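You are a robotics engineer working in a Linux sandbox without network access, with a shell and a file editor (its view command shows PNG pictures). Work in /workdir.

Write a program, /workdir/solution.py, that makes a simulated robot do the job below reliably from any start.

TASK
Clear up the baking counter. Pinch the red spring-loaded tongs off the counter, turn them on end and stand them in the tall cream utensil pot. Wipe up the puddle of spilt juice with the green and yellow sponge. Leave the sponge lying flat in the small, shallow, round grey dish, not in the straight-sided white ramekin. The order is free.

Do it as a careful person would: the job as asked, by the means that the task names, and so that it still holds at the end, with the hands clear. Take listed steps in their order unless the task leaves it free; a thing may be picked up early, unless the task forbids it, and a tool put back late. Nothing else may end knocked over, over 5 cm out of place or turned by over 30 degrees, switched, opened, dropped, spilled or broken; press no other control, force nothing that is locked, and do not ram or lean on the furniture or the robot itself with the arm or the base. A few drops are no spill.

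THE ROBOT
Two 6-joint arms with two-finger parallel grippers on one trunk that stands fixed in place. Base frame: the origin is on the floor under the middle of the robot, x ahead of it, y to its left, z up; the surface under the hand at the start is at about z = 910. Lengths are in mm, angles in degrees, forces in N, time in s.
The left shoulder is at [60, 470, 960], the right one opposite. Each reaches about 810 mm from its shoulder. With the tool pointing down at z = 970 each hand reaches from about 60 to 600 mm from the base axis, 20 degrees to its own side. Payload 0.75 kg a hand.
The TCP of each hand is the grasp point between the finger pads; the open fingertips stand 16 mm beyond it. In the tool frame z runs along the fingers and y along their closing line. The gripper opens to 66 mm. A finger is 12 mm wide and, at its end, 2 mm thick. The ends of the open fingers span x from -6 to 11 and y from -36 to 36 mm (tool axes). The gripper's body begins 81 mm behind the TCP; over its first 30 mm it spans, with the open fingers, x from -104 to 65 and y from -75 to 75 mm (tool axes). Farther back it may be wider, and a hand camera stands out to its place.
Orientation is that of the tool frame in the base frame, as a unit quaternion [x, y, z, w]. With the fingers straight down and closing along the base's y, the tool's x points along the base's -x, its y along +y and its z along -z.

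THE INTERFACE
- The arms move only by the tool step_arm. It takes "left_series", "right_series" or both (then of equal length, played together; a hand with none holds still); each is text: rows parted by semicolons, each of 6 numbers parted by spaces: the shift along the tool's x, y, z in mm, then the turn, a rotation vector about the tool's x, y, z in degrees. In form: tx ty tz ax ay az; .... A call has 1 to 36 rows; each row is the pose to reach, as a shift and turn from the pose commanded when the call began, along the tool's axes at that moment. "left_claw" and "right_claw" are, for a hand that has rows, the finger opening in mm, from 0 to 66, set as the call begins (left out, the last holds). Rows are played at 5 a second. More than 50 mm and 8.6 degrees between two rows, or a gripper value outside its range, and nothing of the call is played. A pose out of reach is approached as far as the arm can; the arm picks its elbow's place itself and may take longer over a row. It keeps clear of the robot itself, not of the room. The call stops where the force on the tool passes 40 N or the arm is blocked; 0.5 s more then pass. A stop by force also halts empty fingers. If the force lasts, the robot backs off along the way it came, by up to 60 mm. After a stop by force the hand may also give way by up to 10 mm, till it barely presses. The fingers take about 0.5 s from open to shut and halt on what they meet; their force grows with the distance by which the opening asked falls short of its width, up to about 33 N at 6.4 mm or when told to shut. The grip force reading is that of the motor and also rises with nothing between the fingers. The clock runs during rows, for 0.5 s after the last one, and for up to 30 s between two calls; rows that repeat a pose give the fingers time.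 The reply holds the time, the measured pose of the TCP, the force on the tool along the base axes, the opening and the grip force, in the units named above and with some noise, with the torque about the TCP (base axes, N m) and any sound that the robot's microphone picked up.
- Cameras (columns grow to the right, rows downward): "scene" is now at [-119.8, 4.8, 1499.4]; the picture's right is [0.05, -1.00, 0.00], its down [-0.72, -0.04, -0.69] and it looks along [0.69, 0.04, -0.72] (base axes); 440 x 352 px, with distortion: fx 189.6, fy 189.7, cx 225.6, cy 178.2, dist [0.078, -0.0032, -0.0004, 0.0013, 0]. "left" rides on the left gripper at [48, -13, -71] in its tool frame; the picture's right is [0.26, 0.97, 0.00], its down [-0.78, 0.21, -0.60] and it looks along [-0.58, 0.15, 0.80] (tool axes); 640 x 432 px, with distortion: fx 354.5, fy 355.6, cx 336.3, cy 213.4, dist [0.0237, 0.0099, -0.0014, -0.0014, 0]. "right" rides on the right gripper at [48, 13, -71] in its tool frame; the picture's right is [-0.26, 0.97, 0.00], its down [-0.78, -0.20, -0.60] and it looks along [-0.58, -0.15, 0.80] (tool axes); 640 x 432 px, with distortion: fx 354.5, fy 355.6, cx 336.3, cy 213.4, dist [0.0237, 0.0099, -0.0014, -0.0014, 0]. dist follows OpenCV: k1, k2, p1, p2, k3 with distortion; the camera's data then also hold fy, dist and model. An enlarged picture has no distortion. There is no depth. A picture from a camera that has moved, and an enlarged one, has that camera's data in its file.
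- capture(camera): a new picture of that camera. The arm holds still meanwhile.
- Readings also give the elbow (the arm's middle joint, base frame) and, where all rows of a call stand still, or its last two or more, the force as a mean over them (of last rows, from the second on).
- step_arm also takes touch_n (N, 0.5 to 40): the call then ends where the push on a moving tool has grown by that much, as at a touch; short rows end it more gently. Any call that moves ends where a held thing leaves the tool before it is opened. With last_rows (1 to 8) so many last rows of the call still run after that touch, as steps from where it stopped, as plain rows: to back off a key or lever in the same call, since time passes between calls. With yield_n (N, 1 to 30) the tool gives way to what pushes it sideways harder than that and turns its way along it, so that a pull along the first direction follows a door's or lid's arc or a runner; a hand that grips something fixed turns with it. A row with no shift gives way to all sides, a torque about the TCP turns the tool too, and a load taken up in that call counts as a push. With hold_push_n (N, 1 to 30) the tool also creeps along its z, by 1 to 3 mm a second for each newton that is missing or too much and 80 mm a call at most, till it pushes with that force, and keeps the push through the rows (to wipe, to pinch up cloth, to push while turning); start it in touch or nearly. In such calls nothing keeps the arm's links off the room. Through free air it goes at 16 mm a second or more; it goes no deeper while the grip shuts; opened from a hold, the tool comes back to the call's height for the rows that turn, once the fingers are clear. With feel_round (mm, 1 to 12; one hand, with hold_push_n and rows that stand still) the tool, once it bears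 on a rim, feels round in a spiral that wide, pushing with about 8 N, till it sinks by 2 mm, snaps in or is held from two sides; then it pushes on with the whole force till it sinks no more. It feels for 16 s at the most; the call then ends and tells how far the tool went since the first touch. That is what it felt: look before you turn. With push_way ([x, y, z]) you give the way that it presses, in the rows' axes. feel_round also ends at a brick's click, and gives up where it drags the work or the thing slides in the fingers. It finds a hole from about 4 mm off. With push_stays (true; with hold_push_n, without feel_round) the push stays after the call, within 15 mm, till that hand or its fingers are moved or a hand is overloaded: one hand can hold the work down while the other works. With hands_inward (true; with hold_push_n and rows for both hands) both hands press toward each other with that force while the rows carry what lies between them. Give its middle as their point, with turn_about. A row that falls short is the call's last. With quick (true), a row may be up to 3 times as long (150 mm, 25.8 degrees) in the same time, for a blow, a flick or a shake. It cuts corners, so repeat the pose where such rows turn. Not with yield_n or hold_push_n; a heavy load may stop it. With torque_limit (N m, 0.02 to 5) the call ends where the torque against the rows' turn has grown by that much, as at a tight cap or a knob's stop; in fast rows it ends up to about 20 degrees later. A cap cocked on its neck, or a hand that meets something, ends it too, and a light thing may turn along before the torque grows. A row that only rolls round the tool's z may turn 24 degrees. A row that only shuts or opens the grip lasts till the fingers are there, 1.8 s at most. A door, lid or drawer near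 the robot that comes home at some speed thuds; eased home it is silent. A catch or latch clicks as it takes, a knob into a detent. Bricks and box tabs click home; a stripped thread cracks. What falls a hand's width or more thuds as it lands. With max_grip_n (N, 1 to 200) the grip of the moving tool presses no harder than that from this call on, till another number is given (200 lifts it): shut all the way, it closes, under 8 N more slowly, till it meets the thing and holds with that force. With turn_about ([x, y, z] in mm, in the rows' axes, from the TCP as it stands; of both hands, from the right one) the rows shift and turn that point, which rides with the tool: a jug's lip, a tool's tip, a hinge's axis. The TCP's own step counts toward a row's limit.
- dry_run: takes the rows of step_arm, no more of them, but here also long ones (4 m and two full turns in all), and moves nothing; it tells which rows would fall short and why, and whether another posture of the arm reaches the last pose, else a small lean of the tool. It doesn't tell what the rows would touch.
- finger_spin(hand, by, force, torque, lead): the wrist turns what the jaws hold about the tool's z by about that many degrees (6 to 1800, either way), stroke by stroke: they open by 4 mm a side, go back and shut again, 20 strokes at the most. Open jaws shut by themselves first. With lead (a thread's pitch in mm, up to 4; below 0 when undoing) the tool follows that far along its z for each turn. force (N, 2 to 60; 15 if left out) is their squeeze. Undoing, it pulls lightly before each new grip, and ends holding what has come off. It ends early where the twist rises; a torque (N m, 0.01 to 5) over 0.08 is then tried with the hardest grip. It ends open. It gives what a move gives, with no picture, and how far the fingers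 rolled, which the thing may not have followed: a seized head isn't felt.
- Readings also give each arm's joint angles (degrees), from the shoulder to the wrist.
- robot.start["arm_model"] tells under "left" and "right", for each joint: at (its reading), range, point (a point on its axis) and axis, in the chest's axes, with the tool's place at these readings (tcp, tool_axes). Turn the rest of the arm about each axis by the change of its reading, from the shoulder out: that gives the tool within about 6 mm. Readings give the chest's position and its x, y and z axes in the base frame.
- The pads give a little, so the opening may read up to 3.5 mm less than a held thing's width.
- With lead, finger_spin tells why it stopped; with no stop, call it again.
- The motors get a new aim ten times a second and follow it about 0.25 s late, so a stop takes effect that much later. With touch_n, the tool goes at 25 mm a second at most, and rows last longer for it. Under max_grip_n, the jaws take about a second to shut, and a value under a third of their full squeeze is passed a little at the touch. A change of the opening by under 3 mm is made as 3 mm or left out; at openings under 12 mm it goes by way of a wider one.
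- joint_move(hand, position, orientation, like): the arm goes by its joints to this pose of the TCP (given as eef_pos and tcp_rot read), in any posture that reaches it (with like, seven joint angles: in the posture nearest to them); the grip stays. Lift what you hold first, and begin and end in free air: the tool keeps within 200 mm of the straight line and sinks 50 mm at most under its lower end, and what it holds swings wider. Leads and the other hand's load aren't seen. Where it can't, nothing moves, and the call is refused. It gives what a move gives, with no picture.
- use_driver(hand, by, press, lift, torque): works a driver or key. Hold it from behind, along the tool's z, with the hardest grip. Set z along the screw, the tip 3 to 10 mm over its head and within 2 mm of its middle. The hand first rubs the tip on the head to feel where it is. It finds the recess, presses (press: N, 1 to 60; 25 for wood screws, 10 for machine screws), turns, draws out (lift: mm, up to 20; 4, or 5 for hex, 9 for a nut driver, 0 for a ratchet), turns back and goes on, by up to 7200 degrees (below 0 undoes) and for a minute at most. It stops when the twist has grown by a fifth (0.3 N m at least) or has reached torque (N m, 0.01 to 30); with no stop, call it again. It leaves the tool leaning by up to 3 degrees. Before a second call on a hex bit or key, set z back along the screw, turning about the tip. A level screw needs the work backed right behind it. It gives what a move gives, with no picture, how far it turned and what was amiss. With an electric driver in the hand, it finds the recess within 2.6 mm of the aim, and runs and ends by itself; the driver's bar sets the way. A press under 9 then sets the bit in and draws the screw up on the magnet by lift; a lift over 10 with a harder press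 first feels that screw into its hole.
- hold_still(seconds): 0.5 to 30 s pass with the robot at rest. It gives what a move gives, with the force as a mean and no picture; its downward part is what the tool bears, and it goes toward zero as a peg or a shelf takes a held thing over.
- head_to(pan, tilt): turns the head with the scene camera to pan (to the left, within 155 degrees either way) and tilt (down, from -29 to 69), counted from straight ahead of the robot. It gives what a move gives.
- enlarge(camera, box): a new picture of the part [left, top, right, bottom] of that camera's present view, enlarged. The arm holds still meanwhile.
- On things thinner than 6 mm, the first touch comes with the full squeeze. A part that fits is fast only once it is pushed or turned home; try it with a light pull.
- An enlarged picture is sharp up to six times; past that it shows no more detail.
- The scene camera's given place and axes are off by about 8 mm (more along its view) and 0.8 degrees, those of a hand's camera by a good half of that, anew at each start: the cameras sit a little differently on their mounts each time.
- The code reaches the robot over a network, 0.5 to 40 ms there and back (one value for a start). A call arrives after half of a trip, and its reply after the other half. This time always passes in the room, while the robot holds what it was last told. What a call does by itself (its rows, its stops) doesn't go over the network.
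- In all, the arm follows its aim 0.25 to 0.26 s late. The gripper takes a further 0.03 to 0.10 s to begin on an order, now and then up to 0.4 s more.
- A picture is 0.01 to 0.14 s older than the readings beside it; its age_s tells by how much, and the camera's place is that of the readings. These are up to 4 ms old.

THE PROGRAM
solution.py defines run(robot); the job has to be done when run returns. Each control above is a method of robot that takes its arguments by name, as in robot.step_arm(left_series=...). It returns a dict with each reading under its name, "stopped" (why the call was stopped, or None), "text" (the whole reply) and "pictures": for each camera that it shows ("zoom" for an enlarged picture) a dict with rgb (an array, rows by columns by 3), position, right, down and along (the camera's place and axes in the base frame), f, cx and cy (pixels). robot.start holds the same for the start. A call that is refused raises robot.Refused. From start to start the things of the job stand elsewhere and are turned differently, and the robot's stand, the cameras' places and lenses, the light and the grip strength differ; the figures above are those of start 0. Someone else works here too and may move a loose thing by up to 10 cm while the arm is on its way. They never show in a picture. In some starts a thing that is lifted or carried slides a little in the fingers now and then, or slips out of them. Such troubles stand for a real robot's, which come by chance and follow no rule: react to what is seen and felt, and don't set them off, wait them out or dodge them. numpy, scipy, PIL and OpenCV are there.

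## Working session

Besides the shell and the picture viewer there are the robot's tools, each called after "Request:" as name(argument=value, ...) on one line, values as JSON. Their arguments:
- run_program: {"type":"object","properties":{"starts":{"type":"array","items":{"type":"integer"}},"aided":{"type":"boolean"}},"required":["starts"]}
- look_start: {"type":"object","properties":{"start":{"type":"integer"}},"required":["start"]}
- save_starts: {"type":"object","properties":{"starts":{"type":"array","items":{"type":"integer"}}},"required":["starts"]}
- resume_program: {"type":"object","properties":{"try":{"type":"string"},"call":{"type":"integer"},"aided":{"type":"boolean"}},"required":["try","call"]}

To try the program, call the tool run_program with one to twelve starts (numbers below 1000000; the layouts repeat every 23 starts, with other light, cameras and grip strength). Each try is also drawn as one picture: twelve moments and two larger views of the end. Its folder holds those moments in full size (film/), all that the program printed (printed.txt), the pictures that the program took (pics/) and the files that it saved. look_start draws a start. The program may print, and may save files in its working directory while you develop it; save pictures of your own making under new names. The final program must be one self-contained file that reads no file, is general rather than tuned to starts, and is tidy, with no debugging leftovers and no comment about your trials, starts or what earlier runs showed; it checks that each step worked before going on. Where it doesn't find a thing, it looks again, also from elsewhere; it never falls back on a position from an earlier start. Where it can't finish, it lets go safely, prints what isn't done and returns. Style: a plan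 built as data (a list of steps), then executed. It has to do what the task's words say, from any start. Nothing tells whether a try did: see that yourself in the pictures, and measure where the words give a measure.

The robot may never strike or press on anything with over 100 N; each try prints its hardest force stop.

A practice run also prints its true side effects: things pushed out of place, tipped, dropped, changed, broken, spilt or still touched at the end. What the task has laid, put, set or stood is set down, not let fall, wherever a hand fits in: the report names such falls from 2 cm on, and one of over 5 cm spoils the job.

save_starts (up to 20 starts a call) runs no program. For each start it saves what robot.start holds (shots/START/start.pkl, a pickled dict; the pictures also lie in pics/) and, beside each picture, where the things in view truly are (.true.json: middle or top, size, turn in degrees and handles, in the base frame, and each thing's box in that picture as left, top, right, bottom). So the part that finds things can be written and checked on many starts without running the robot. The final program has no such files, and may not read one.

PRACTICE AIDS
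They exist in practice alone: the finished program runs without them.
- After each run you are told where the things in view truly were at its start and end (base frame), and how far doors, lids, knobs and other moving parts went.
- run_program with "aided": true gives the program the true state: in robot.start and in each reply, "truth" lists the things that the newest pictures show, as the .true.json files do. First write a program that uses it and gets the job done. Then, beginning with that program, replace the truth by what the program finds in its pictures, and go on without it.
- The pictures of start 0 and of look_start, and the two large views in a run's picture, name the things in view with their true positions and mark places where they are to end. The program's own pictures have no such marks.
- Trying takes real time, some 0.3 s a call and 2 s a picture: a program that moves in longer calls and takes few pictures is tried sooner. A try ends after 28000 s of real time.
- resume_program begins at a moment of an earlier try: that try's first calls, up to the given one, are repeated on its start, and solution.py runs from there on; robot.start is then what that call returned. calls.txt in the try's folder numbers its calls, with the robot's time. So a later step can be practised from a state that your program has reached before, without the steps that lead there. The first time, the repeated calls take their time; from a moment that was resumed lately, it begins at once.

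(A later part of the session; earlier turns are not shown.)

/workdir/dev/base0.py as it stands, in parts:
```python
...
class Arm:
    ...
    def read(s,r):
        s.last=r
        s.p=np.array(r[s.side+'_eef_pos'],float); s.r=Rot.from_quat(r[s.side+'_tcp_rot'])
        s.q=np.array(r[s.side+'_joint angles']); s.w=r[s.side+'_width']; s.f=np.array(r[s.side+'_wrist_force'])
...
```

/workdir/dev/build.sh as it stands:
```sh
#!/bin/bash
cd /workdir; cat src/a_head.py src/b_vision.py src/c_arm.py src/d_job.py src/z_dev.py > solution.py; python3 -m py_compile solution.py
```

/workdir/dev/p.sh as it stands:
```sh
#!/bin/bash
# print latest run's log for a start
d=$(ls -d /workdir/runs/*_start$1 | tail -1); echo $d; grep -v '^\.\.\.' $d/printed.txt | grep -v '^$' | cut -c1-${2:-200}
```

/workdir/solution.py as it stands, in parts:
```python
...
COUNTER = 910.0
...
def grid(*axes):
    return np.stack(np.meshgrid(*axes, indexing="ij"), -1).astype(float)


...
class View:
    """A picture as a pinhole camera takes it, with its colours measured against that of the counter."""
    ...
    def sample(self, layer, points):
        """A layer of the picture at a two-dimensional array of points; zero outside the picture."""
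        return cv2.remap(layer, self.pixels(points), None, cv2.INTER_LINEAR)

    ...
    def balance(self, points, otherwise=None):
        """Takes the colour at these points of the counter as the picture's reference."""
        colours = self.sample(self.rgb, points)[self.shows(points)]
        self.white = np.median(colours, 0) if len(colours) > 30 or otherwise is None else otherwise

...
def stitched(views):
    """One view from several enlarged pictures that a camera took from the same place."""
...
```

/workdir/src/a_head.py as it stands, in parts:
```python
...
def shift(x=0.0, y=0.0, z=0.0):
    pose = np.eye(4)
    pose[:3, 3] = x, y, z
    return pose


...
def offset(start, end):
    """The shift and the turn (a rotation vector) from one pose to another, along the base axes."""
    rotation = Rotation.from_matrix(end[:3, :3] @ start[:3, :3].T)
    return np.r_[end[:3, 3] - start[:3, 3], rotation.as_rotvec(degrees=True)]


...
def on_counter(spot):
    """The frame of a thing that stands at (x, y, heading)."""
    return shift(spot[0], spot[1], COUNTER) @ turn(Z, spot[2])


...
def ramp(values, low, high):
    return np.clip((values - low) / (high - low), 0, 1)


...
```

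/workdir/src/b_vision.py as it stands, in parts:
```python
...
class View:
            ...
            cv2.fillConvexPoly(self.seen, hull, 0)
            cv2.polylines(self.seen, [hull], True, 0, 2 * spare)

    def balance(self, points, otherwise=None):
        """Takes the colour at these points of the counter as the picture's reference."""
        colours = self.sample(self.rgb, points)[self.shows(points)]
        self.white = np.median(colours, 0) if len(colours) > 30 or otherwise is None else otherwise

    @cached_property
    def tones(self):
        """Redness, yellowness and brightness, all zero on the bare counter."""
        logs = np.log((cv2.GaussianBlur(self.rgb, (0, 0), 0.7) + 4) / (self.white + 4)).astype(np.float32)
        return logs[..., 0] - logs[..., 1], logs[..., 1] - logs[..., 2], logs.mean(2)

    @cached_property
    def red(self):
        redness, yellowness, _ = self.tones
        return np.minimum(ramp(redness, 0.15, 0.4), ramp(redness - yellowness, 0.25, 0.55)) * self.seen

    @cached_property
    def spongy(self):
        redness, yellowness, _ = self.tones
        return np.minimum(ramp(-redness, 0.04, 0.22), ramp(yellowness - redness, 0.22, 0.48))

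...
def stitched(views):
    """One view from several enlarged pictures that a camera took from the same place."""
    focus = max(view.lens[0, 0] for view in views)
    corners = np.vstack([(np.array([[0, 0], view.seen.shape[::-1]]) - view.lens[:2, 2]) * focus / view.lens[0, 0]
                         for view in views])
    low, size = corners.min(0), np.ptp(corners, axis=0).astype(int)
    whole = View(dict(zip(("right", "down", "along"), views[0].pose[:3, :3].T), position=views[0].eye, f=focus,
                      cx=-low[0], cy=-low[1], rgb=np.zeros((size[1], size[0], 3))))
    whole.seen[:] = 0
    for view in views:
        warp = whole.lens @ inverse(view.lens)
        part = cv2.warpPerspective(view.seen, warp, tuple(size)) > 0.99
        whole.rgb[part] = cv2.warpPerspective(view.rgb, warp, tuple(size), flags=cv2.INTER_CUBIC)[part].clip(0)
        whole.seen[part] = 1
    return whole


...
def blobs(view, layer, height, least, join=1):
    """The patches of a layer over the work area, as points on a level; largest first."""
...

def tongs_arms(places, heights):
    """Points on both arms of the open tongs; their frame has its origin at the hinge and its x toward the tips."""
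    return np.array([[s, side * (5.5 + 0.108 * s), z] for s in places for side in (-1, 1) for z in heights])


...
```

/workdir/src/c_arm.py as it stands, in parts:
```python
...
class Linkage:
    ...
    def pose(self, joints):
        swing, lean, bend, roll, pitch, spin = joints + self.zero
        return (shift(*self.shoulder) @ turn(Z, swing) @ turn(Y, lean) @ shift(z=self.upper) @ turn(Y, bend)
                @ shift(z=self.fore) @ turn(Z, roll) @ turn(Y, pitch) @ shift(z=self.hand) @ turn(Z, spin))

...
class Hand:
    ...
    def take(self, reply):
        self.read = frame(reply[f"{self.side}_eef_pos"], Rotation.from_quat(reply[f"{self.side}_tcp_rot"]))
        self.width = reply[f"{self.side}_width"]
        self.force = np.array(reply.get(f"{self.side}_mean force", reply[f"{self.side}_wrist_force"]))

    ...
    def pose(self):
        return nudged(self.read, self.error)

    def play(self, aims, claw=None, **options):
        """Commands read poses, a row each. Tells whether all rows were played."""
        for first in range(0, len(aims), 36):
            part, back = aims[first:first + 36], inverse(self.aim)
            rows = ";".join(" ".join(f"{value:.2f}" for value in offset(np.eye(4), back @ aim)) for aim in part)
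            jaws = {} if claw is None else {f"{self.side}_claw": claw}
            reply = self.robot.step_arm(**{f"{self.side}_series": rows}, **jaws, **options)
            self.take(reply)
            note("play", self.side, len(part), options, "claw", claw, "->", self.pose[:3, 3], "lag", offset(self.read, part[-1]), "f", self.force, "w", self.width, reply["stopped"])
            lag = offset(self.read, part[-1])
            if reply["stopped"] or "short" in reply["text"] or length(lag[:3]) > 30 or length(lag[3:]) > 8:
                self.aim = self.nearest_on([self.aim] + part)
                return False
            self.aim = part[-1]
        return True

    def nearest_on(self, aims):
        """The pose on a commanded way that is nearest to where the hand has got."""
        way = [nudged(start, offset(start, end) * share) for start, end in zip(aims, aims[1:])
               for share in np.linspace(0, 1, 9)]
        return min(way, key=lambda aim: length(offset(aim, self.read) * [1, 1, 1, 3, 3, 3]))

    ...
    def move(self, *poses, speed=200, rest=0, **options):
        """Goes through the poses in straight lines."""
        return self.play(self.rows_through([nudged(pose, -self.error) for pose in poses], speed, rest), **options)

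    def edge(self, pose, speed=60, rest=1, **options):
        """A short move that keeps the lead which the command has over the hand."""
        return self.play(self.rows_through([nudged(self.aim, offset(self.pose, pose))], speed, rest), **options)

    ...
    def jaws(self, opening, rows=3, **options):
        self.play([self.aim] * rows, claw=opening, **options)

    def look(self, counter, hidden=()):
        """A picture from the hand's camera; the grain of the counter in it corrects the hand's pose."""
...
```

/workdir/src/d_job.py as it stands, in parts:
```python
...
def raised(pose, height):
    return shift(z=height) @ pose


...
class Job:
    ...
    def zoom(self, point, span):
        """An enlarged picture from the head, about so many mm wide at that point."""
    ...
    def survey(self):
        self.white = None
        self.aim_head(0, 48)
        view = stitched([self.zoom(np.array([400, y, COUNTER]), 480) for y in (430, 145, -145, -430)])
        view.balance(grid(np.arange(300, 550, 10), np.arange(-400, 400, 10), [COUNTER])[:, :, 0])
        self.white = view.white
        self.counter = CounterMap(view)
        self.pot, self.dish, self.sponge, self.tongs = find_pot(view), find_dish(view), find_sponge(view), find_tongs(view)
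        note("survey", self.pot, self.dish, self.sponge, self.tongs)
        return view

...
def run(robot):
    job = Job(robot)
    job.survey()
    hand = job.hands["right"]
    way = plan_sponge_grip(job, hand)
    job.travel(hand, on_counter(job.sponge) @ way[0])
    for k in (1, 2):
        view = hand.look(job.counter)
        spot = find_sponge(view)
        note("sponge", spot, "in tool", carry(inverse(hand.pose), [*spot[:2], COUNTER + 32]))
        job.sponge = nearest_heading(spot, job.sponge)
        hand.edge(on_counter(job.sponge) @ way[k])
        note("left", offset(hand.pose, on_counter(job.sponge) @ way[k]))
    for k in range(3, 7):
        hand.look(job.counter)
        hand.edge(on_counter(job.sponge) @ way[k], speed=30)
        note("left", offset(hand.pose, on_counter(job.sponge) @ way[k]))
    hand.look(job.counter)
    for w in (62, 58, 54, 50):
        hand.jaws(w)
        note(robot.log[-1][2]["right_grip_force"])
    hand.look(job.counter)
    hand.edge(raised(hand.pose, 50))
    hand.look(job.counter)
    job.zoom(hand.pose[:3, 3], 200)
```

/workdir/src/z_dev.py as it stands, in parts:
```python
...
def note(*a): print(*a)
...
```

View /workdir/view/m1.png

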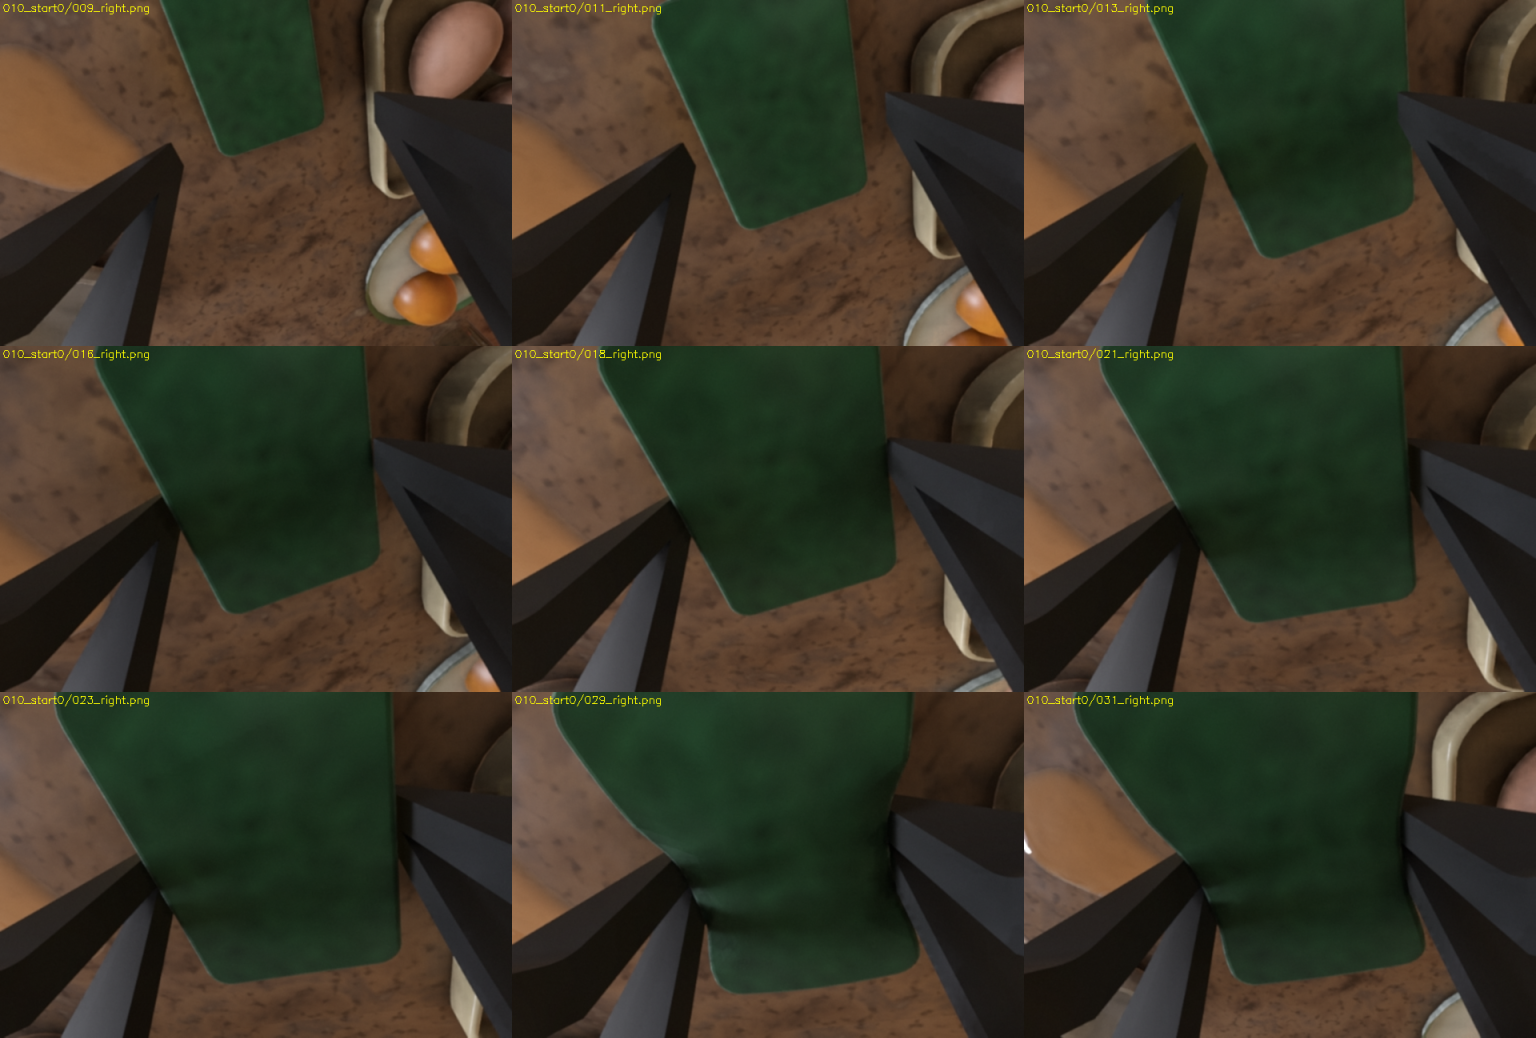

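```bash
cd /workdir && cat dev/tdet.py | head -50; cat dev/mont.py
```

```text
import sys,pickle,time,json,glob
exec(open('src/a_head.py').read()+open('src/b_vision.py').read())
np.set_printoptions(suppress=True,linewidth=200,precision=1)
def scene(run):
    D=pickle.load(open(run+'/log.pkl','rb'))
    v=stitched([View(e['pic']) for e in D['log'] if e['tag']=='map'])
    v.balance(grid(np.arange(300,550,10),np.arange(-400,400,10),[COUNTER])[:,:,0]); return v,D
if __name__=='__main__':
  for s in range(12):
    v,D=scene(f'runs/007_start{s}')
    T={t['name']:t for t in D['start']['truth']}
    out=[]
    for n,f in (('utensil pot',find_pot),('soap dish',find_dish),('sponge',find_sponge),('tongs',find_tongs)):
        t=time.time(); r=f(v); t=time.time()-t
        if r is None: out.append(n+' NONE'); continue
        c=np.array(T[n]['centre'][:2])
        if n=='tongs': out.append(f"tongs {carry(inverse(on_counter(r)),[*c,910])[:2]} {(r[2]-T[n]['yaw']+180)%360-180:.1f} {t:.1f}s")
        else: out.append(f"{n[-6:]} {r[:2]-c} {r[2]:.0f} {t:.1f}s")
    print(s,*out)
  v,D=scene('runs/005_start0'); cm=CounterMap(v); print(find_sponge(v),find_tongs(v))
  for e in D['log']:
    if e['kind'] in('left','right'):
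        h=View(e['pic']); P=frame(e['p'],Rotation.from_quat(e['r']))
        for sd in(-1,1): h.hide(carry(P,[[x,sd*(e['w']/2+y),z] for x,y,z in[(-6,-4,20),(13,-4,20),(13,6,20),(-6,6,20),(-28,0,-50),(34,0,-50),(34,24,-50),(-28,24,-50)]]),10)
        h.balance(cm.bare_points(),v.white); p0=h.pose; t=time.time(); ok=cm.locate(h); t=time.time()-t
        print(e['kind'],e['p'],ok,offset(p0,h.pose),'%.1fs'%t,h.white,find_sponge(h),find_tongs(h))
import sys,cv2,numpy as np
def mont(ims,cols,scale=1.0):
    ims=[cv2.resize(i,None,fx=scale,fy=scale,interpolation=cv2.INTER_CUBIC if scale>1 else cv2.INTER_AREA) for i in ims]
    h=max(i.shape[0] for i in ims);w=max(i.shape[1] for i in ims)
    rows=(len(ims)+cols-1)//cols
    o=np.zeros((rows*h,cols*w,3),np.uint8)
    for k,i in enumerate(ims):
        o[k//cols*h:k//cols*h+i.shape[0],k%cols*w:k%cols*w+i.shape[1]]=i
    return o
if __name__=='__main__':
    out=sys.argv[1];cols=int(sys.argv[2]);sc=float(sys.argv[3])
    ims=[]
    for f in sys.argv[4:]:
        i=cv2.imread(f); cv2.putText(i,'/'.join(f.split('/')[-3::2]),(3,14),0,0.45,(0,255,255),1); ims.append(i)
    cv2.imwrite(out,mont(ims,cols,sc))
```

```bash
cd /workdir && cat > dev/lib.py <<'E'
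import sys, pickle, glob, os
import numpy as np, cv2
sys.path.insert(0, '/workdir')
import solution as S
from solution import *
def load(run): return pickle.load(open(f'/workdir/runs/{run}/log.pkl','rb'))
def mosaic(run):
    L = load(run)['log']
    zs = [r['pictures']['zoom'] for n,k,r in L if n=='enlarge'][:4]
    v = stitched([View(z) for z in zs])
    v.balance(grid(np.arange(300, 550, 10), np.arange(-400, 400, 10), [COUNTER])[:, :, 0])
    return v
def top(v, layer, x=(230,560), y=(-330,30), h=0):
    cells = grid(np.arange(x[1],x[0],-1), np.arange(y[1],y[0],-1), [COUNTER+h])[:,:,0]
    return v.sample(layer, cells)
def tile(ims, cols):
    h=max(i.shape[0] for i in ims); w=max(i.shape[1] for i in ims)
    rows=(len(ims)+cols-1)//cols
    out=np.zeros((rows*h,cols*w,3),np.uint8)
    for k,i in enumerate(ims):
        if i.ndim==2: i=np.dstack([i]*3)
        out[k//cols*h:k//cols*h+i.shape[0], k%cols*w:k%cols*w+i.shape[1]]=np.clip(i,0,255)
    return out
def save(im, name='m1'): cv2.imwrite(f'/workdir/view/{name}.png', im[...,::-1])
E
cat > dev/pud.py <<'E'
from lib import *
ims=[]
for s in range(12):
    v=mosaic(f'007_start{s}')
    r,y,b=v.tones
    kw=dict(x=(250,500),y=(-290,-30))
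    ims.append(top(v,v.rgb,**kw)*1.3)
    ims.append(np.dstack([128+400*top(v,r,**kw),128+400*top(v,y,**kw),128+200*top(v,b,**kw)]))
save(tile(ims,6))
E
cd dev && python3 pud.py
```

```text
Traceback (most recent call last):
  File "/workdir/dev/pud.py", line 4, in <module>
    v=mosaic(f'007_start{s}')
  File "/workdir/dev/lib.py", line 10, in mosaic
    v = stitched([View(z) for z in zs])
  File "/workdir/solution.py", line 200, in stitched
    focus = max(view.lens[0, 0] for view in views)
ValueError: max() iterable argument is empty
```

View /workdir/view/m1.png

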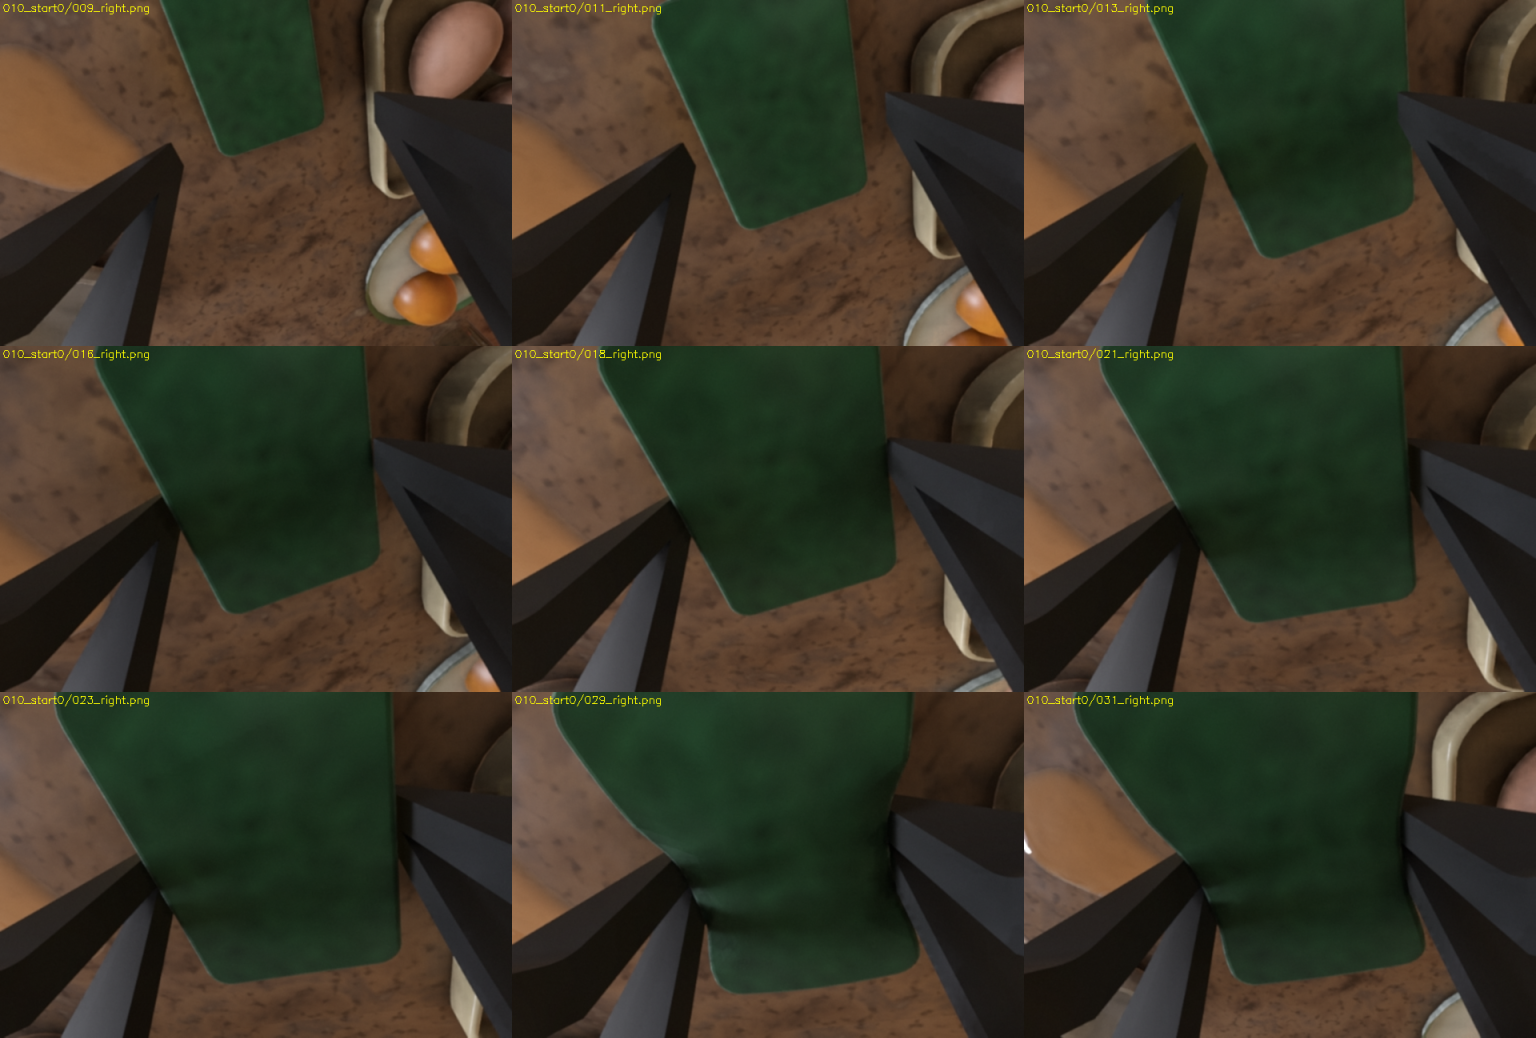

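```bash
cd /workdir/dev && python3 - <<'E'
s=open('lib.py').read()
s=s.replace("""    zs = [r['pictures']['zoom'] for n,k,r in L if n=='enlarge'][:4]
""","""    zs = [e['pic'] for e in L if e['tag']=='map'] if isinstance(L[0],dict) else [r['pictures']['zoom'] for n,k,r in L if n=='enlarge'][:4]
""")
open('lib.py','w').write(s)
E
python3 pud.py
```

```text
(no output)
```

View /workdir/view/m1.png

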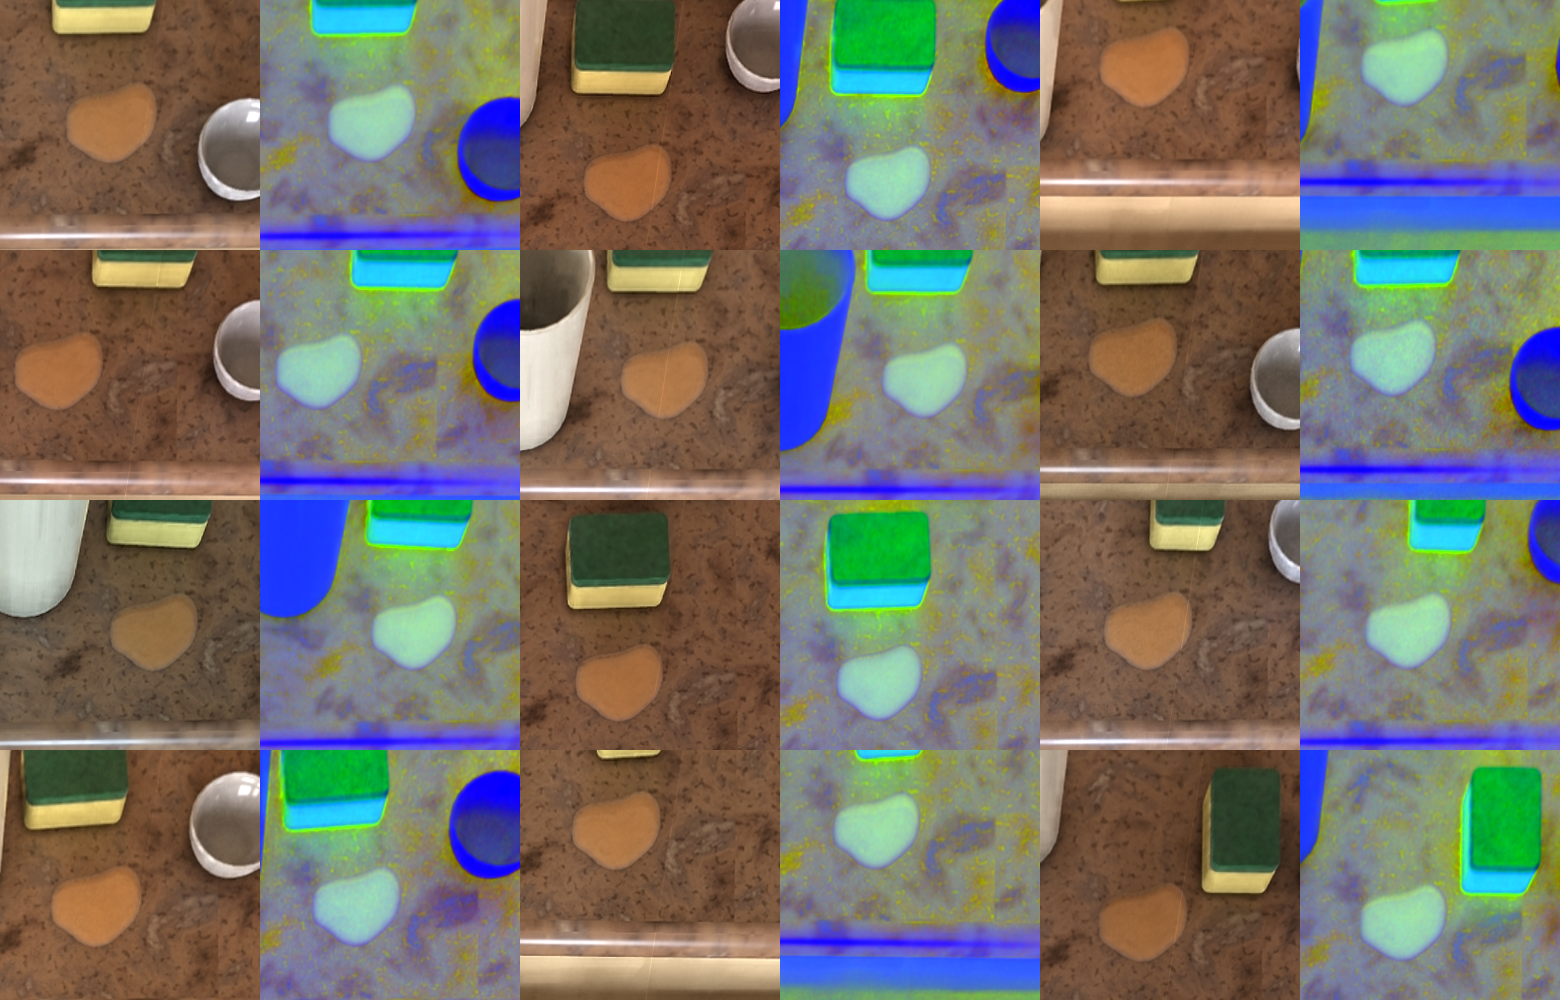

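```bash
cd /workdir && python3 - <<'E'
p='src/b_vision.py'; s=open(p).read()
s=s.replace('''    @cached_property
    def grey(self):''','''    @cached_property
    def juicy(self):
        redness, yellowness, brightness = self.tones
        return np.min([ramp(yellowness, 0.06, 0.22), ramp(-yellowness, -0.7, -0.5), ramp(brightness, 0.02, 0.2),
                       ramp(redness, -0.06, 0.02), ramp(-redness, -0.35, -0.25)], 0)

    @cached_property
    def grey(self):''')
s=s.replace("part = cv2.warpPerspective(view.seen, warp, tuple(size)) > 0.99","part = cv2.warpPerspective(cv2.erode(view.seen, np.ones((5, 5)), borderValue=0), warp, tuple(size)) > 0.99")
s=s.replace('''def tongs_arms(''','''def find_juice(view):
    patches = blobs(view, cv2.GaussianBlur(view.juicy, (0, 0), 1.5), 0, 300)
    return patches[0] if patches else None


def tongs_arms(''')
open(p,'w').write(s)
E
bash dev/build.sh; cat > dev/pud.py <<'E'
from lib import *
ims=[]
for s in range(12):
    v=mosaic(f'007_start{s}')
    bl=blobs(v, cv2.GaussianBlur(v.juicy, (0, 0), 1.5), 0, 20)
    print(s,[(len(b)*4,b.mean(0),np.ptp(b,axis=0)) for b in bl[:4]])
    b=bl[0]; p=np.c_[b,np.full(len(b),COUNTER)][None]
    print('   ',[np.round(np.percentile(v.sample(t,p),[10,50,90]),2).tolist() for t in v.tones])
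E
cd dev; python3 pud.py
```

```text
0 [(3840, array([ 379.6, -143.1]), array([66., 76.])), (1244, array([ 629.2, -445.9]), array([46., 48.])), (964, array([ 642.9, -364.4]), array([36., 42.]))]
    [[0.05, 0.06, 0.07], [0.17, 0.2, 0.22], [0.18, 0.27, 0.3]]
1 [(3700, array([ 319.9, -139.6]), array([66., 76.])), (1052, array([ 569.6, -355.7]), array([42., 38.])), (1016, array([ 550.1, -434.4]), array([42., 42.])), (436, array([ 632.4, -415.1]), array([24., 26.]))]
    [[0.05, 0.06, 0.07], [0.17, 0.21, 0.23], [0.25, 0.29, 0.32]]
2 [(3780, array([ 434.4, -136.1]), array([66., 78.])), (48, array([ 656.3, -437.2]), array([4., 8.]))]
    [[0.04, 0.06, 0.07], [0.18, 0.22, 0.25], [0.14, 0.23, 0.26]]
3 [(3604, array([382. , -90.1]), array([64., 74.])), (1148, array([ 617.7, -384.7]), array([42., 46.])), (1088, array([ 636.4, -305.1]), array([42., 38.]))]
    [[0.04, 0.05, 0.06], [0.16, 0.19, 0.22], [0.23, 0.28, 0.32]]
4 [(3544, array([ 372.4, -176.3]), array([64., 74.])), (1012, array([ 630.2, -390. ]), array([42., 42.])), (964, array([ 612.9, -469. ]), array([40., 44.]))]
    [[0.06, 0.07, 0.08], [0.17, 0.21, 0.23], [0.17, 0.24, 0.27]]
5 [(3732, array([ 395.6, -124.6]), array([66., 76.])), (972, array([ 634.7, -419.3]), array([42., 42.])), (340, array([ 645.4, -348.3]), array([26., 20.])), (172, array([ 650.6, -321.8]), array([20., 14.]))]
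    [[0.03, 0.05, 0.06], [0.17, 0.21, 0.23], [0.19, 0.28, 0.32]]
6 [(3576, array([ 369.2, -185.6]), array([64., 76.])), (912, array([ 627.2, -397.7]), array([38., 38.])), (812, array([ 612.6, -479.9]), array([36., 42.]))]
    [[0.06, 0.07, 0.08], [0.18, 0.22, 0.24], [0.2, 0.24, 0.27]]
7 [(3528, array([ 319.3, -131.1]), array([64., 74.])), (992, array([ 568.4, -340.8]), array([40., 40.])), (824, array([ 550. , -420.3]), array([38., 40.])), (464, array([ 630.9, -399.3]), array([24., 26.]))]
    [[0.04, 0.06, 0.07], [0.17, 0.21, 0.23], [0.25, 0.29, 0.33]]
8 [(3748, array([ 371.5, -139.8]), array([66., 76.])), (956, array([ 611.8, -433.7]), array([42., 42.])), (832, array([ 630.1, -354.7]), array([38., 38.]))]
    [[0.06, 0.07, 0.09], [0.18, 0.22, 0.25], [0.17, 0.25, 0.29]]
9 [(3680, array([ 346.8, -128.4]), array([68., 74.])), (1304, array([ 617.5, -348.7]), array([48., 44.])), (1228, array([ 595.9, -430.5]), array([46., 46.]))]
    [[0.04, 0.06, 0.07], [0.16, 0.19, 0.22], [0.26, 0.31, 0.34]]
10 [(3504, array([ 420.4, -127.6]), array([64., 76.])), (224, array([ 649.2, -434.5]), array([20., 20.])), (52, array([ 655.8, -409.4]), array([6., 8.])), (48, array([ 657.2, -349.2]), array([ 2., 12.]))]
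    [[0.05, 0.07, 0.08], [0.18, 0.22, 0.24], [0.16, 0.22, 0.25]]
11 [(3600, array([ 328.8, -134.5]), array([62., 76.])), (1104, array([ 567.8, -429.4]), array([44., 42.])), (904, array([ 585.6, -349.1]), array([40., 38.])), (452, array([ 648.7, -409.1]), array([24., 26.]))]
    [[0.05, 0.06, 0.07], [0.18, 0.21, 0.24], [0.2, 0.24, 0.28]]
```

```bash
cd /workdir && python3 - <<'E'
p='src/b_vision.py'; s=open(p).read()
s=s.replace("ramp(yellowness, 0.06, 0.22), ramp(-yellowness","ramp(yellowness, 0.05, 0.19), ramp(-yellowness")
open(p,'w').write(s)
p='src/c_arm.py'; s=open(p).read()
s=s.replace("""                self.aim = self.nearest_on([self.aim] + part)
""","""                self.aim = self.read if "now the measured one" in reply["text"] else self.nearest_on([self.aim] + part)
""")
s=s.replace("""        self.force = np.array(""","""        self.grip_force = reply[f"{self.side}_grip_force"]
        self.force = np.array(""")
s=s.replace('''"w", self.width, reply["stopped"])''','''"w", self.width, self.grip_force, reply["stopped"])''')
open(p,'w').write(s)
p='src/d_job.py'; s=open(p).read()
s=s.replace("        note(\"survey\"","        self.juice = find_juice(view)\n        note(\"survey\"")
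s=s[:s.index("    for k in range(3, 7):")]+'''    for k in range(3, 7):
        hand.edge(on_counter(job.sponge) @ way[k], speed=30)
        note("left", offset(hand.pose, on_counter(job.sponge) @ way[k]))
    hand.look(job.counter)
    hand.jaws(38, rows=5)
    grip = way[-1].copy(); grip[1, 3] = 0
    hand.edge(raised(hand.pose, 30))
    hand.look(job.counter)
    job.zoom(hand.pose[:3, 3], 200)
    c = job.juice.mean(0)
    at = lambda u, v, z: raised(on_counter([*c, job.sponge[2]]) @ shift(u, v) @ grip, z)
    hand.move(at(0, 30, 20))
    hand.look(job.counter)
    job.zoom(hand.pose[:3, 3], 200)
    hand.edge(at(0, 30, -3))
    hand.look(job.counter)
    job.zoom(hand.pose[:3, 3], 200)
    for v in (10, -10, -30):
        hand.edge(at(0, v, -3))
        note("left", offset(hand.pose, at(0, v, -3)))
    job.zoom(hand.pose[:3, 3], 200)
    hand.move(at(0, -90, 40))
    job.zoom(np.r_[c, COUNTER], 200)
    hand.move(at(-12, -30, 20))
    for u, v in ((-12, -30), (-12, 0), (-12, 30), (12, 30), (12, 0), (12, -30)):
        hand.edge(at(u, v, -3))
        note("left", offset(hand.pose, at(u, v, -3)))
    hand.move(at(0, -90, 60))
    job.zoom(np.r_[c, COUNTER], 200)
    over = lambda z: raised(on_counter([*job.dish[:2], job.sponge[2]]) @ grip, z)
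    hand.move(over(60))
    hand.look(job.counter)
    hand.edge(over(45))
    job.zoom(hand.pose[:3, 3], 200)
    hand.edge(over(29))
    job.zoom(hand.pose[:3, 3], 200)
    hand.jaws(66)
    job.zoom(hand.pose[:3, 3], 200)
    hand.edge(raised(hand.pose, 70))
    hand.look(job.counter)
    job.zoom(np.r_[job.dish[:2], COUNTER + 30], 200)
'''
open(p,'w').write(s)
E
bash dev/build.sh
```

```text
(no output)
```

Request:
run_program(starts=[0], aided=true)

```text
start 0: the program ran to its end; ended at 51 s after 52 calls; force stops 0; side effects: none; picture: runs/011_start0/film.png
truly, at the start (base frame, mm): tongs middle [341.0, 340.0, 925.0], turned 94.0 degrees; utensil pot middle [405.0, 77.0, 975.0], turned 98.0 degrees; sponge middle [500.0, -120.0, 926.0]; soap dish middle [331.0, -250.0, 926.0], turned -28.0 degrees; egg steamer lid middle [476.0, -630.0, 1024.0], turned to -0.0 degrees (shut 0.0, open 95.0); egg steamer switch middle [377.0, -618.0, 937.0], turned to 0.0 degrees (shut 0.0, open 16.0); egg steamer middle [481.0, -630.0, 949.0], turned -90.0 degrees; orange half middle [625.0, -425.0, 931.0], turned -90.0 degrees; stand mixer beater middle [710.0, 450.0, 1041.0], turned to 0.0 degrees (shut 0.0, open 180.0); mixer bowl middle [710.0, 432.0, 1026.0], turned -90.0 degrees; orange half middle [645.0, -345.0, 931.0], turned -90.0 degrees; flat plate middle [655.0, -390.0, 912.0], turned -90.0 degrees; juice glass middle [680.0, -560.0, 953.0], turned -90.0 degrees
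truly, at the end (base frame, mm): tongs middle [341.0, 340.0, 925.0], turned 94.0 degrees; utensil pot middle [405.0, 77.0, 975.0], turned 98.0 degrees; sponge middle [328.0, -254.0, 958.0]; soap dish middle [331.0, -250.0, 926.0], turned -28.0 degrees; egg middle [618.0, -212.0, 934.0], turned -176.0 degrees; egg middle [617.0, -155.0, 934.0], turned 147.0 degrees; scone ring drawer middle [507.0, -290.0, 755.0], slid to 0.0 (shut 0.0, open 359.0); egg dish middle [635.0, -181.0, 921.0], turned -90.0 degrees; orange half middle [645.0, -345.0, 931.0], turned -90.0 degrees; egg middle [668.0, -215.0, 934.0], turned 158.0 degrees; egg middle [668.0, -153.0, 934.0], turned 160.0 degrees; flat plate middle [655.0, -390.0, 912.0], turned -90.0 degrees; egg steamer switch middle [377.0, -618.0, 937.0], turned to 0.0 degrees (shut 0.0, open 16.0); wooden spoon middle [590.0, 0.0, 913.0], turned 75.0 degrees; egg steamer lid middle [476.0, -630.0, 1024.0], turned to -0.0 degrees (shut 0.0, open 95.0); egg steamer middle [481.0, -630.0, 949.0], turned -90.0 degrees
truly, parts that move: egg steamer lid turns from 0 (shut) to 95 (open) degrees: -0 at the start, -0 to -0 on the way, -0 at the end; egg steamer switch turns from 0 (shut) to 16 (open) degrees: 0 at the start, 0 to 0 on the way, 0 at the end; stand mixer beater turns from 0 (shut) to 180 (open) degrees: 0 at the start, 0 to 0 on the way, 0 at the end; scone ring drawer slides from 0 (shut) to 359 (open) mm: 0 at the start, 0 to 0 on the way, 0 at the end; tea towel drawer slides from 0 (shut) to 359 (open) mm: 0 at the start, 0 to 0 on the way, 0 at the end
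.7  2. ] w 39.6 6.8 None
   #43 truth sponge [331.0, -253.0, 979.0] None None 996.0 None
look right False error [ 0.1 -6.3  3.4 -1.  -1.6  0.4] at [ 331.8 -266.3  989. ]
play right 2 {} claw None -> [ 327.4 -268.7  981.5] lag [-1.5  0.5  6.9  1.3 -0.7  0. ] f [11.9  9.3  1.4] w 39.6 7.3 None
   #45 truth sponge [327.0, -255.0, 972.0] None None 989.0 None
play right 3 {} claw None -> [ 329.1 -267.4  973. ] lag [-1.7  0.6 -0.9  0.6  0.3  0.2] f [4.7 2.5 5.6] w 39.6 7.7 None
   #47 truth sponge [329.0, -254.0, 963.0] None None 981.0 None
play right 3 {} claw 66 -> [ 329.2 -267.8  972.7] lag [-1.8  1.  -0.6  0.7  0.4  0.1] f [2.8 1.3 2.1] w 65.3 0.0 None
   #49 truth sponge [330.0, -254.0, 958.0] None None 973.0 None
play right 8 {} claw None -> [ 328.5 -266.6 1030.4] lag [-1.1 -0.2 11.7  1.4 -1.2  0. ] f [ 2.4  0.9 -8.2] w 65.3 0.1 None
   #51 truth sponge [328.0, -254.0, 958.0] None None 973.0 None
look right True error [ -2.1 -11.    3.6  -1.5  -1.6   0.6] at [ 326.3 -271.3 1030.6]



.........................................................................................................................................................................................................................................................................................................................................................................................................................................................................................................................................................................................................................................................................................................................................................................................................................................................................................................................................................................................................................................................................................................................................................................................................................................................................................................................................................................................................................................................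...................................................................................................
```

```bash
cd /workdir && dev/p.sh 0 | tail -n +20 && P=$(ls -d runs/*_start0 | tail -1)/pics && python3 dev/mont.py view/m1.png 4 0.9 $(ls $P/*_zoom.png | tail -10)
```

```text
left [ 0.5  1.2  3.9  0.2 -0.2  0.1]
play right 15 {} claw None -> [ 506.9 -132.8  953.8] lag [ 0.7 -0.  -0.5  0.5  0.3  0.1] f [-19.3 -13.8  -3.2] w 66.0 0.0 None
left [-0.7 -0.8 -1.9 -0.1  0.2  0.4]
play right 6 {} claw None -> [ 509.4 -134.1  943.9] lag [ 0.4  0.5  1.7  0.5 -0.  -0. ] f [-25.7 -17.   -6.6] w 66.0 0.1 None
left [-0.3  0.5  2.3  0.  -0.3 -0. ]
play right 3 {} claw None -> [ 510.1 -133.9  935.5] lag [-0.6  0.9  2.4  0.6 -0.4  0.1] f [7.8 4.5 5.3] w 66.0 0.2 None
left [-1.   0.3  0.7  0.  -0.3  0.1]
   #16 truth sponge [511.0, -120.0, 926.0] None None 942.0 None
look right False error [-2.1 -6.4  3.6 -1.  -1.7  0.5] at [ 510.1 -133.9  935.5]
play right 5 {} claw 38 -> [ 510.2 -134.2  934.8] lag [-0.7  1.2  3.1  0.7 -0.3  0. ] f [7.3 4.8 5.6] w 39.6 7.5 None
play right 5 {} claw None -> [ 510.5 -134.1  965.6] lag [-1.   1.1  2.3  0.6  0.1  0.1] f [-25.6 -18.1  -7.4] w 39.6 7.2 None
   #19 truth sponge [513.0, -120.0, 956.0] None None 972.0 None
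look right True error [ 0.1 -6.3  3.4 -1.  -1.6  0.4] at [ 512.7 -134.   965.4]
play right 6 {} claw None -> [ 351.8 -149.1  942.2] lag [-2.4  1.4 14.   1.8 -1.2 -0.3] f [13.9 13.3  0.4] w 39.6 7.5 None
   #22 truth sponge [351.0, -135.0, 932.0] None None 949.0 None
look right False error [ 0.1 -6.3  3.4 -1.  -1.6  0.4] at [ 351.8 -149.1  942.2]
play right 3 {} claw None -> [ 348.7 -148.7  934.8] lag [-1.7  2.4 12.4  1.9 -0.7  0.1] f [14.1 11.9  1.9] w 39.6 7.8 None
   #25 truth sponge [348.0, -135.0, 926.0] None None 943.0 None
look right False error [ 0.1 -6.3  3.4 -1.  -1.6  0.4] at [ 348.7 -148.7  934.8]
play right 3 {} claw None -> [ 366.5 -147.   943.7] lag [ 1.2  1.9  1.9  0.6  0.3 -0. ] f [-12.3 -11.   -2.5] w 39.6 7.1 None
left [  2.9  -0.5 -10.5  -1.3   0.9  -0.1]
play right 5 {} claw None -> [ 388.9 -145.5  934.6] lag [ 1.7  0.1  0.6  0.3  0.2 -0.2] f [-13.4 -11.1  -1.3] w 39.6 7.8 None
left [ 0.5 -1.8 -1.4 -0.2 -0.1 -0.1]
play right 3 {} claw None -> [ 409.3 -145.9  934.5] lag [ 1.8 -1.1 -0.7  0.2  0.  -0.4] f [-14.2 -11.   -1.7] w 39.6 7.1 None
left [ 0.1 -1.2 -1.3 -0.1 -0.1 -0.1]
   #30 truth sponge [409.0, -132.0, 926.0] None None 943.0 None
play right 2 {} claw None -> [ 468.1 -147.   974.6] lag [ 1.3  0.4  1.6  0.5  0.1 -0.1] f [-16.8 -12.4  -5.8] w 43.9 6.6 None
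   #32 truth sponge [468.0, -133.0, 965.0] None None 982.0 None
play right 2 {} claw None -> [ 411.9 -161.6  939.1] lag [-2.4  2.5 17.1  1.8 -1.3 -0.3] f [16.6 13.6 -0.1] w 39.6 7.5 None
play right 3 {} claw None -> [ 410.1 -160.   934.8] lag [-3.   3.4 15.5  1.8 -1.1  0. ] f [16.3 12.   1.3] w 39.6 7.6 None
left [-0.6  0.9 -1.6 -0.   0.3  0.3]
play right 5 {} claw None -> [ 379.1 -157.1  935.1] lag [-2.6  1.1 13.6  1.9 -1.  -0.3] f [15.3 12.2  0.5] w 39.6 6.9 None
left [ 0.4 -2.3 -1.9  0.1  0.  -0.3]
play right 5 {} claw None -> [ 348.5 -160.1  934.6] lag [-1.6  1.5 12.3  1.6 -0.8 -0.1] f [13.6 12.5  0.6] w 39.6 7.1 None
left [ 1.   0.4 -1.4 -0.3  0.2  0.2]
play right 5 {} claw None -> [ 348.2 -137.3  943.5] lag [-0.5  3.1  2.   0.3  0.4  0.1] f [-10.2 -12.6  -3.3] w 39.6 7.3 None
left [  1.1   1.6 -10.3  -1.3   1.2   0.1]
play right 5 {} claw None -> [ 376.1 -132.5  934.8] lag [ 2.7  0.2  0.4  0.5  0.3 -0.3] f [-13.1 -12.5  -0.9] w 39.6 6.8 None
left [ 3.2 -2.9 -1.6  0.2 -0.1 -0.3]
play right 5 {} claw None -> [ 410.  -134.2  934.4] lag [ 2.  -0.7 -0.8  0.5  0.3 -0.2] f [-12.   -8.6   0.9] w 39.6 7.7 None
left [-0.7 -0.9 -1.2 -0.  -0.   0. ]
play right 4 {} claw None -> [ 468.9 -146.   995.2] lag [ 0.5 -0.6  1.   0.4  0.2  0. ] f [-19.7 -15.1  -7.1] w 39.6 7.4 None
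   #41 truth sponge [469.0, -132.0, 985.0] None None 1002.0 None
play right 6 {} claw None -> [ 331.8 -266.3  989. ] lag [-2.9 -1.   7.2  1.2 -0.8 -0. ] f [11.1  8.7  2. ] w 39.6 6.8 None
   #43 truth sponge [331.0, -253.0, 979.0] None None 996.0 None
look right False error [ 0.1 -6.3  3.4 -1.  -1.6  0.4] at [ 331.8 -266.3  989. ]
play right 2 {} claw None -> [ 327.4 -268.7  981.5] lag [-1.5  0.5  6.9  1.3 -0.7  0. ] f [11.9  9.3  1.4] w 39.6 7.3 None
   #45 truth sponge [327.0, -255.0, 972.0] None None 989.0 None
play right 3 {} claw None -> [ 329.1 -267.4  973. ] lag [-1.7  0.6 -0.9  0.6  0.3  0.2] f [4.7 2.5 5.6] w 39.6 7.7 None
   #47 truth sponge [329.0, -254.0, 963.0] None None 981.0 None
play right 3 {} claw 66 -> [ 329.2 -267.8  972.7] lag [-1.8  1.  -0.6  0.7  0.4  0.1] f [2.8 1.3 2.1] w 65.3 0.0 None
   #49 truth sponge [330.0, -254.0, 958.0] None None 973.0 None
play right 8 {} claw None -> [ 328.5 -266.6 1030.4] lag [-1.1 -0.2 11.7  1.4 -1.2  0. ] f [ 2.4  0.9 -8.2] w 65.3 0.1 None
   #51 truth sponge [328.0, -254.0, 958.0] None None 973.0 None
look right True error [ -2.1 -11.    3.6  -1.5  -1.6   0.6] at [ 326.3 -271.3 1030.6]
```

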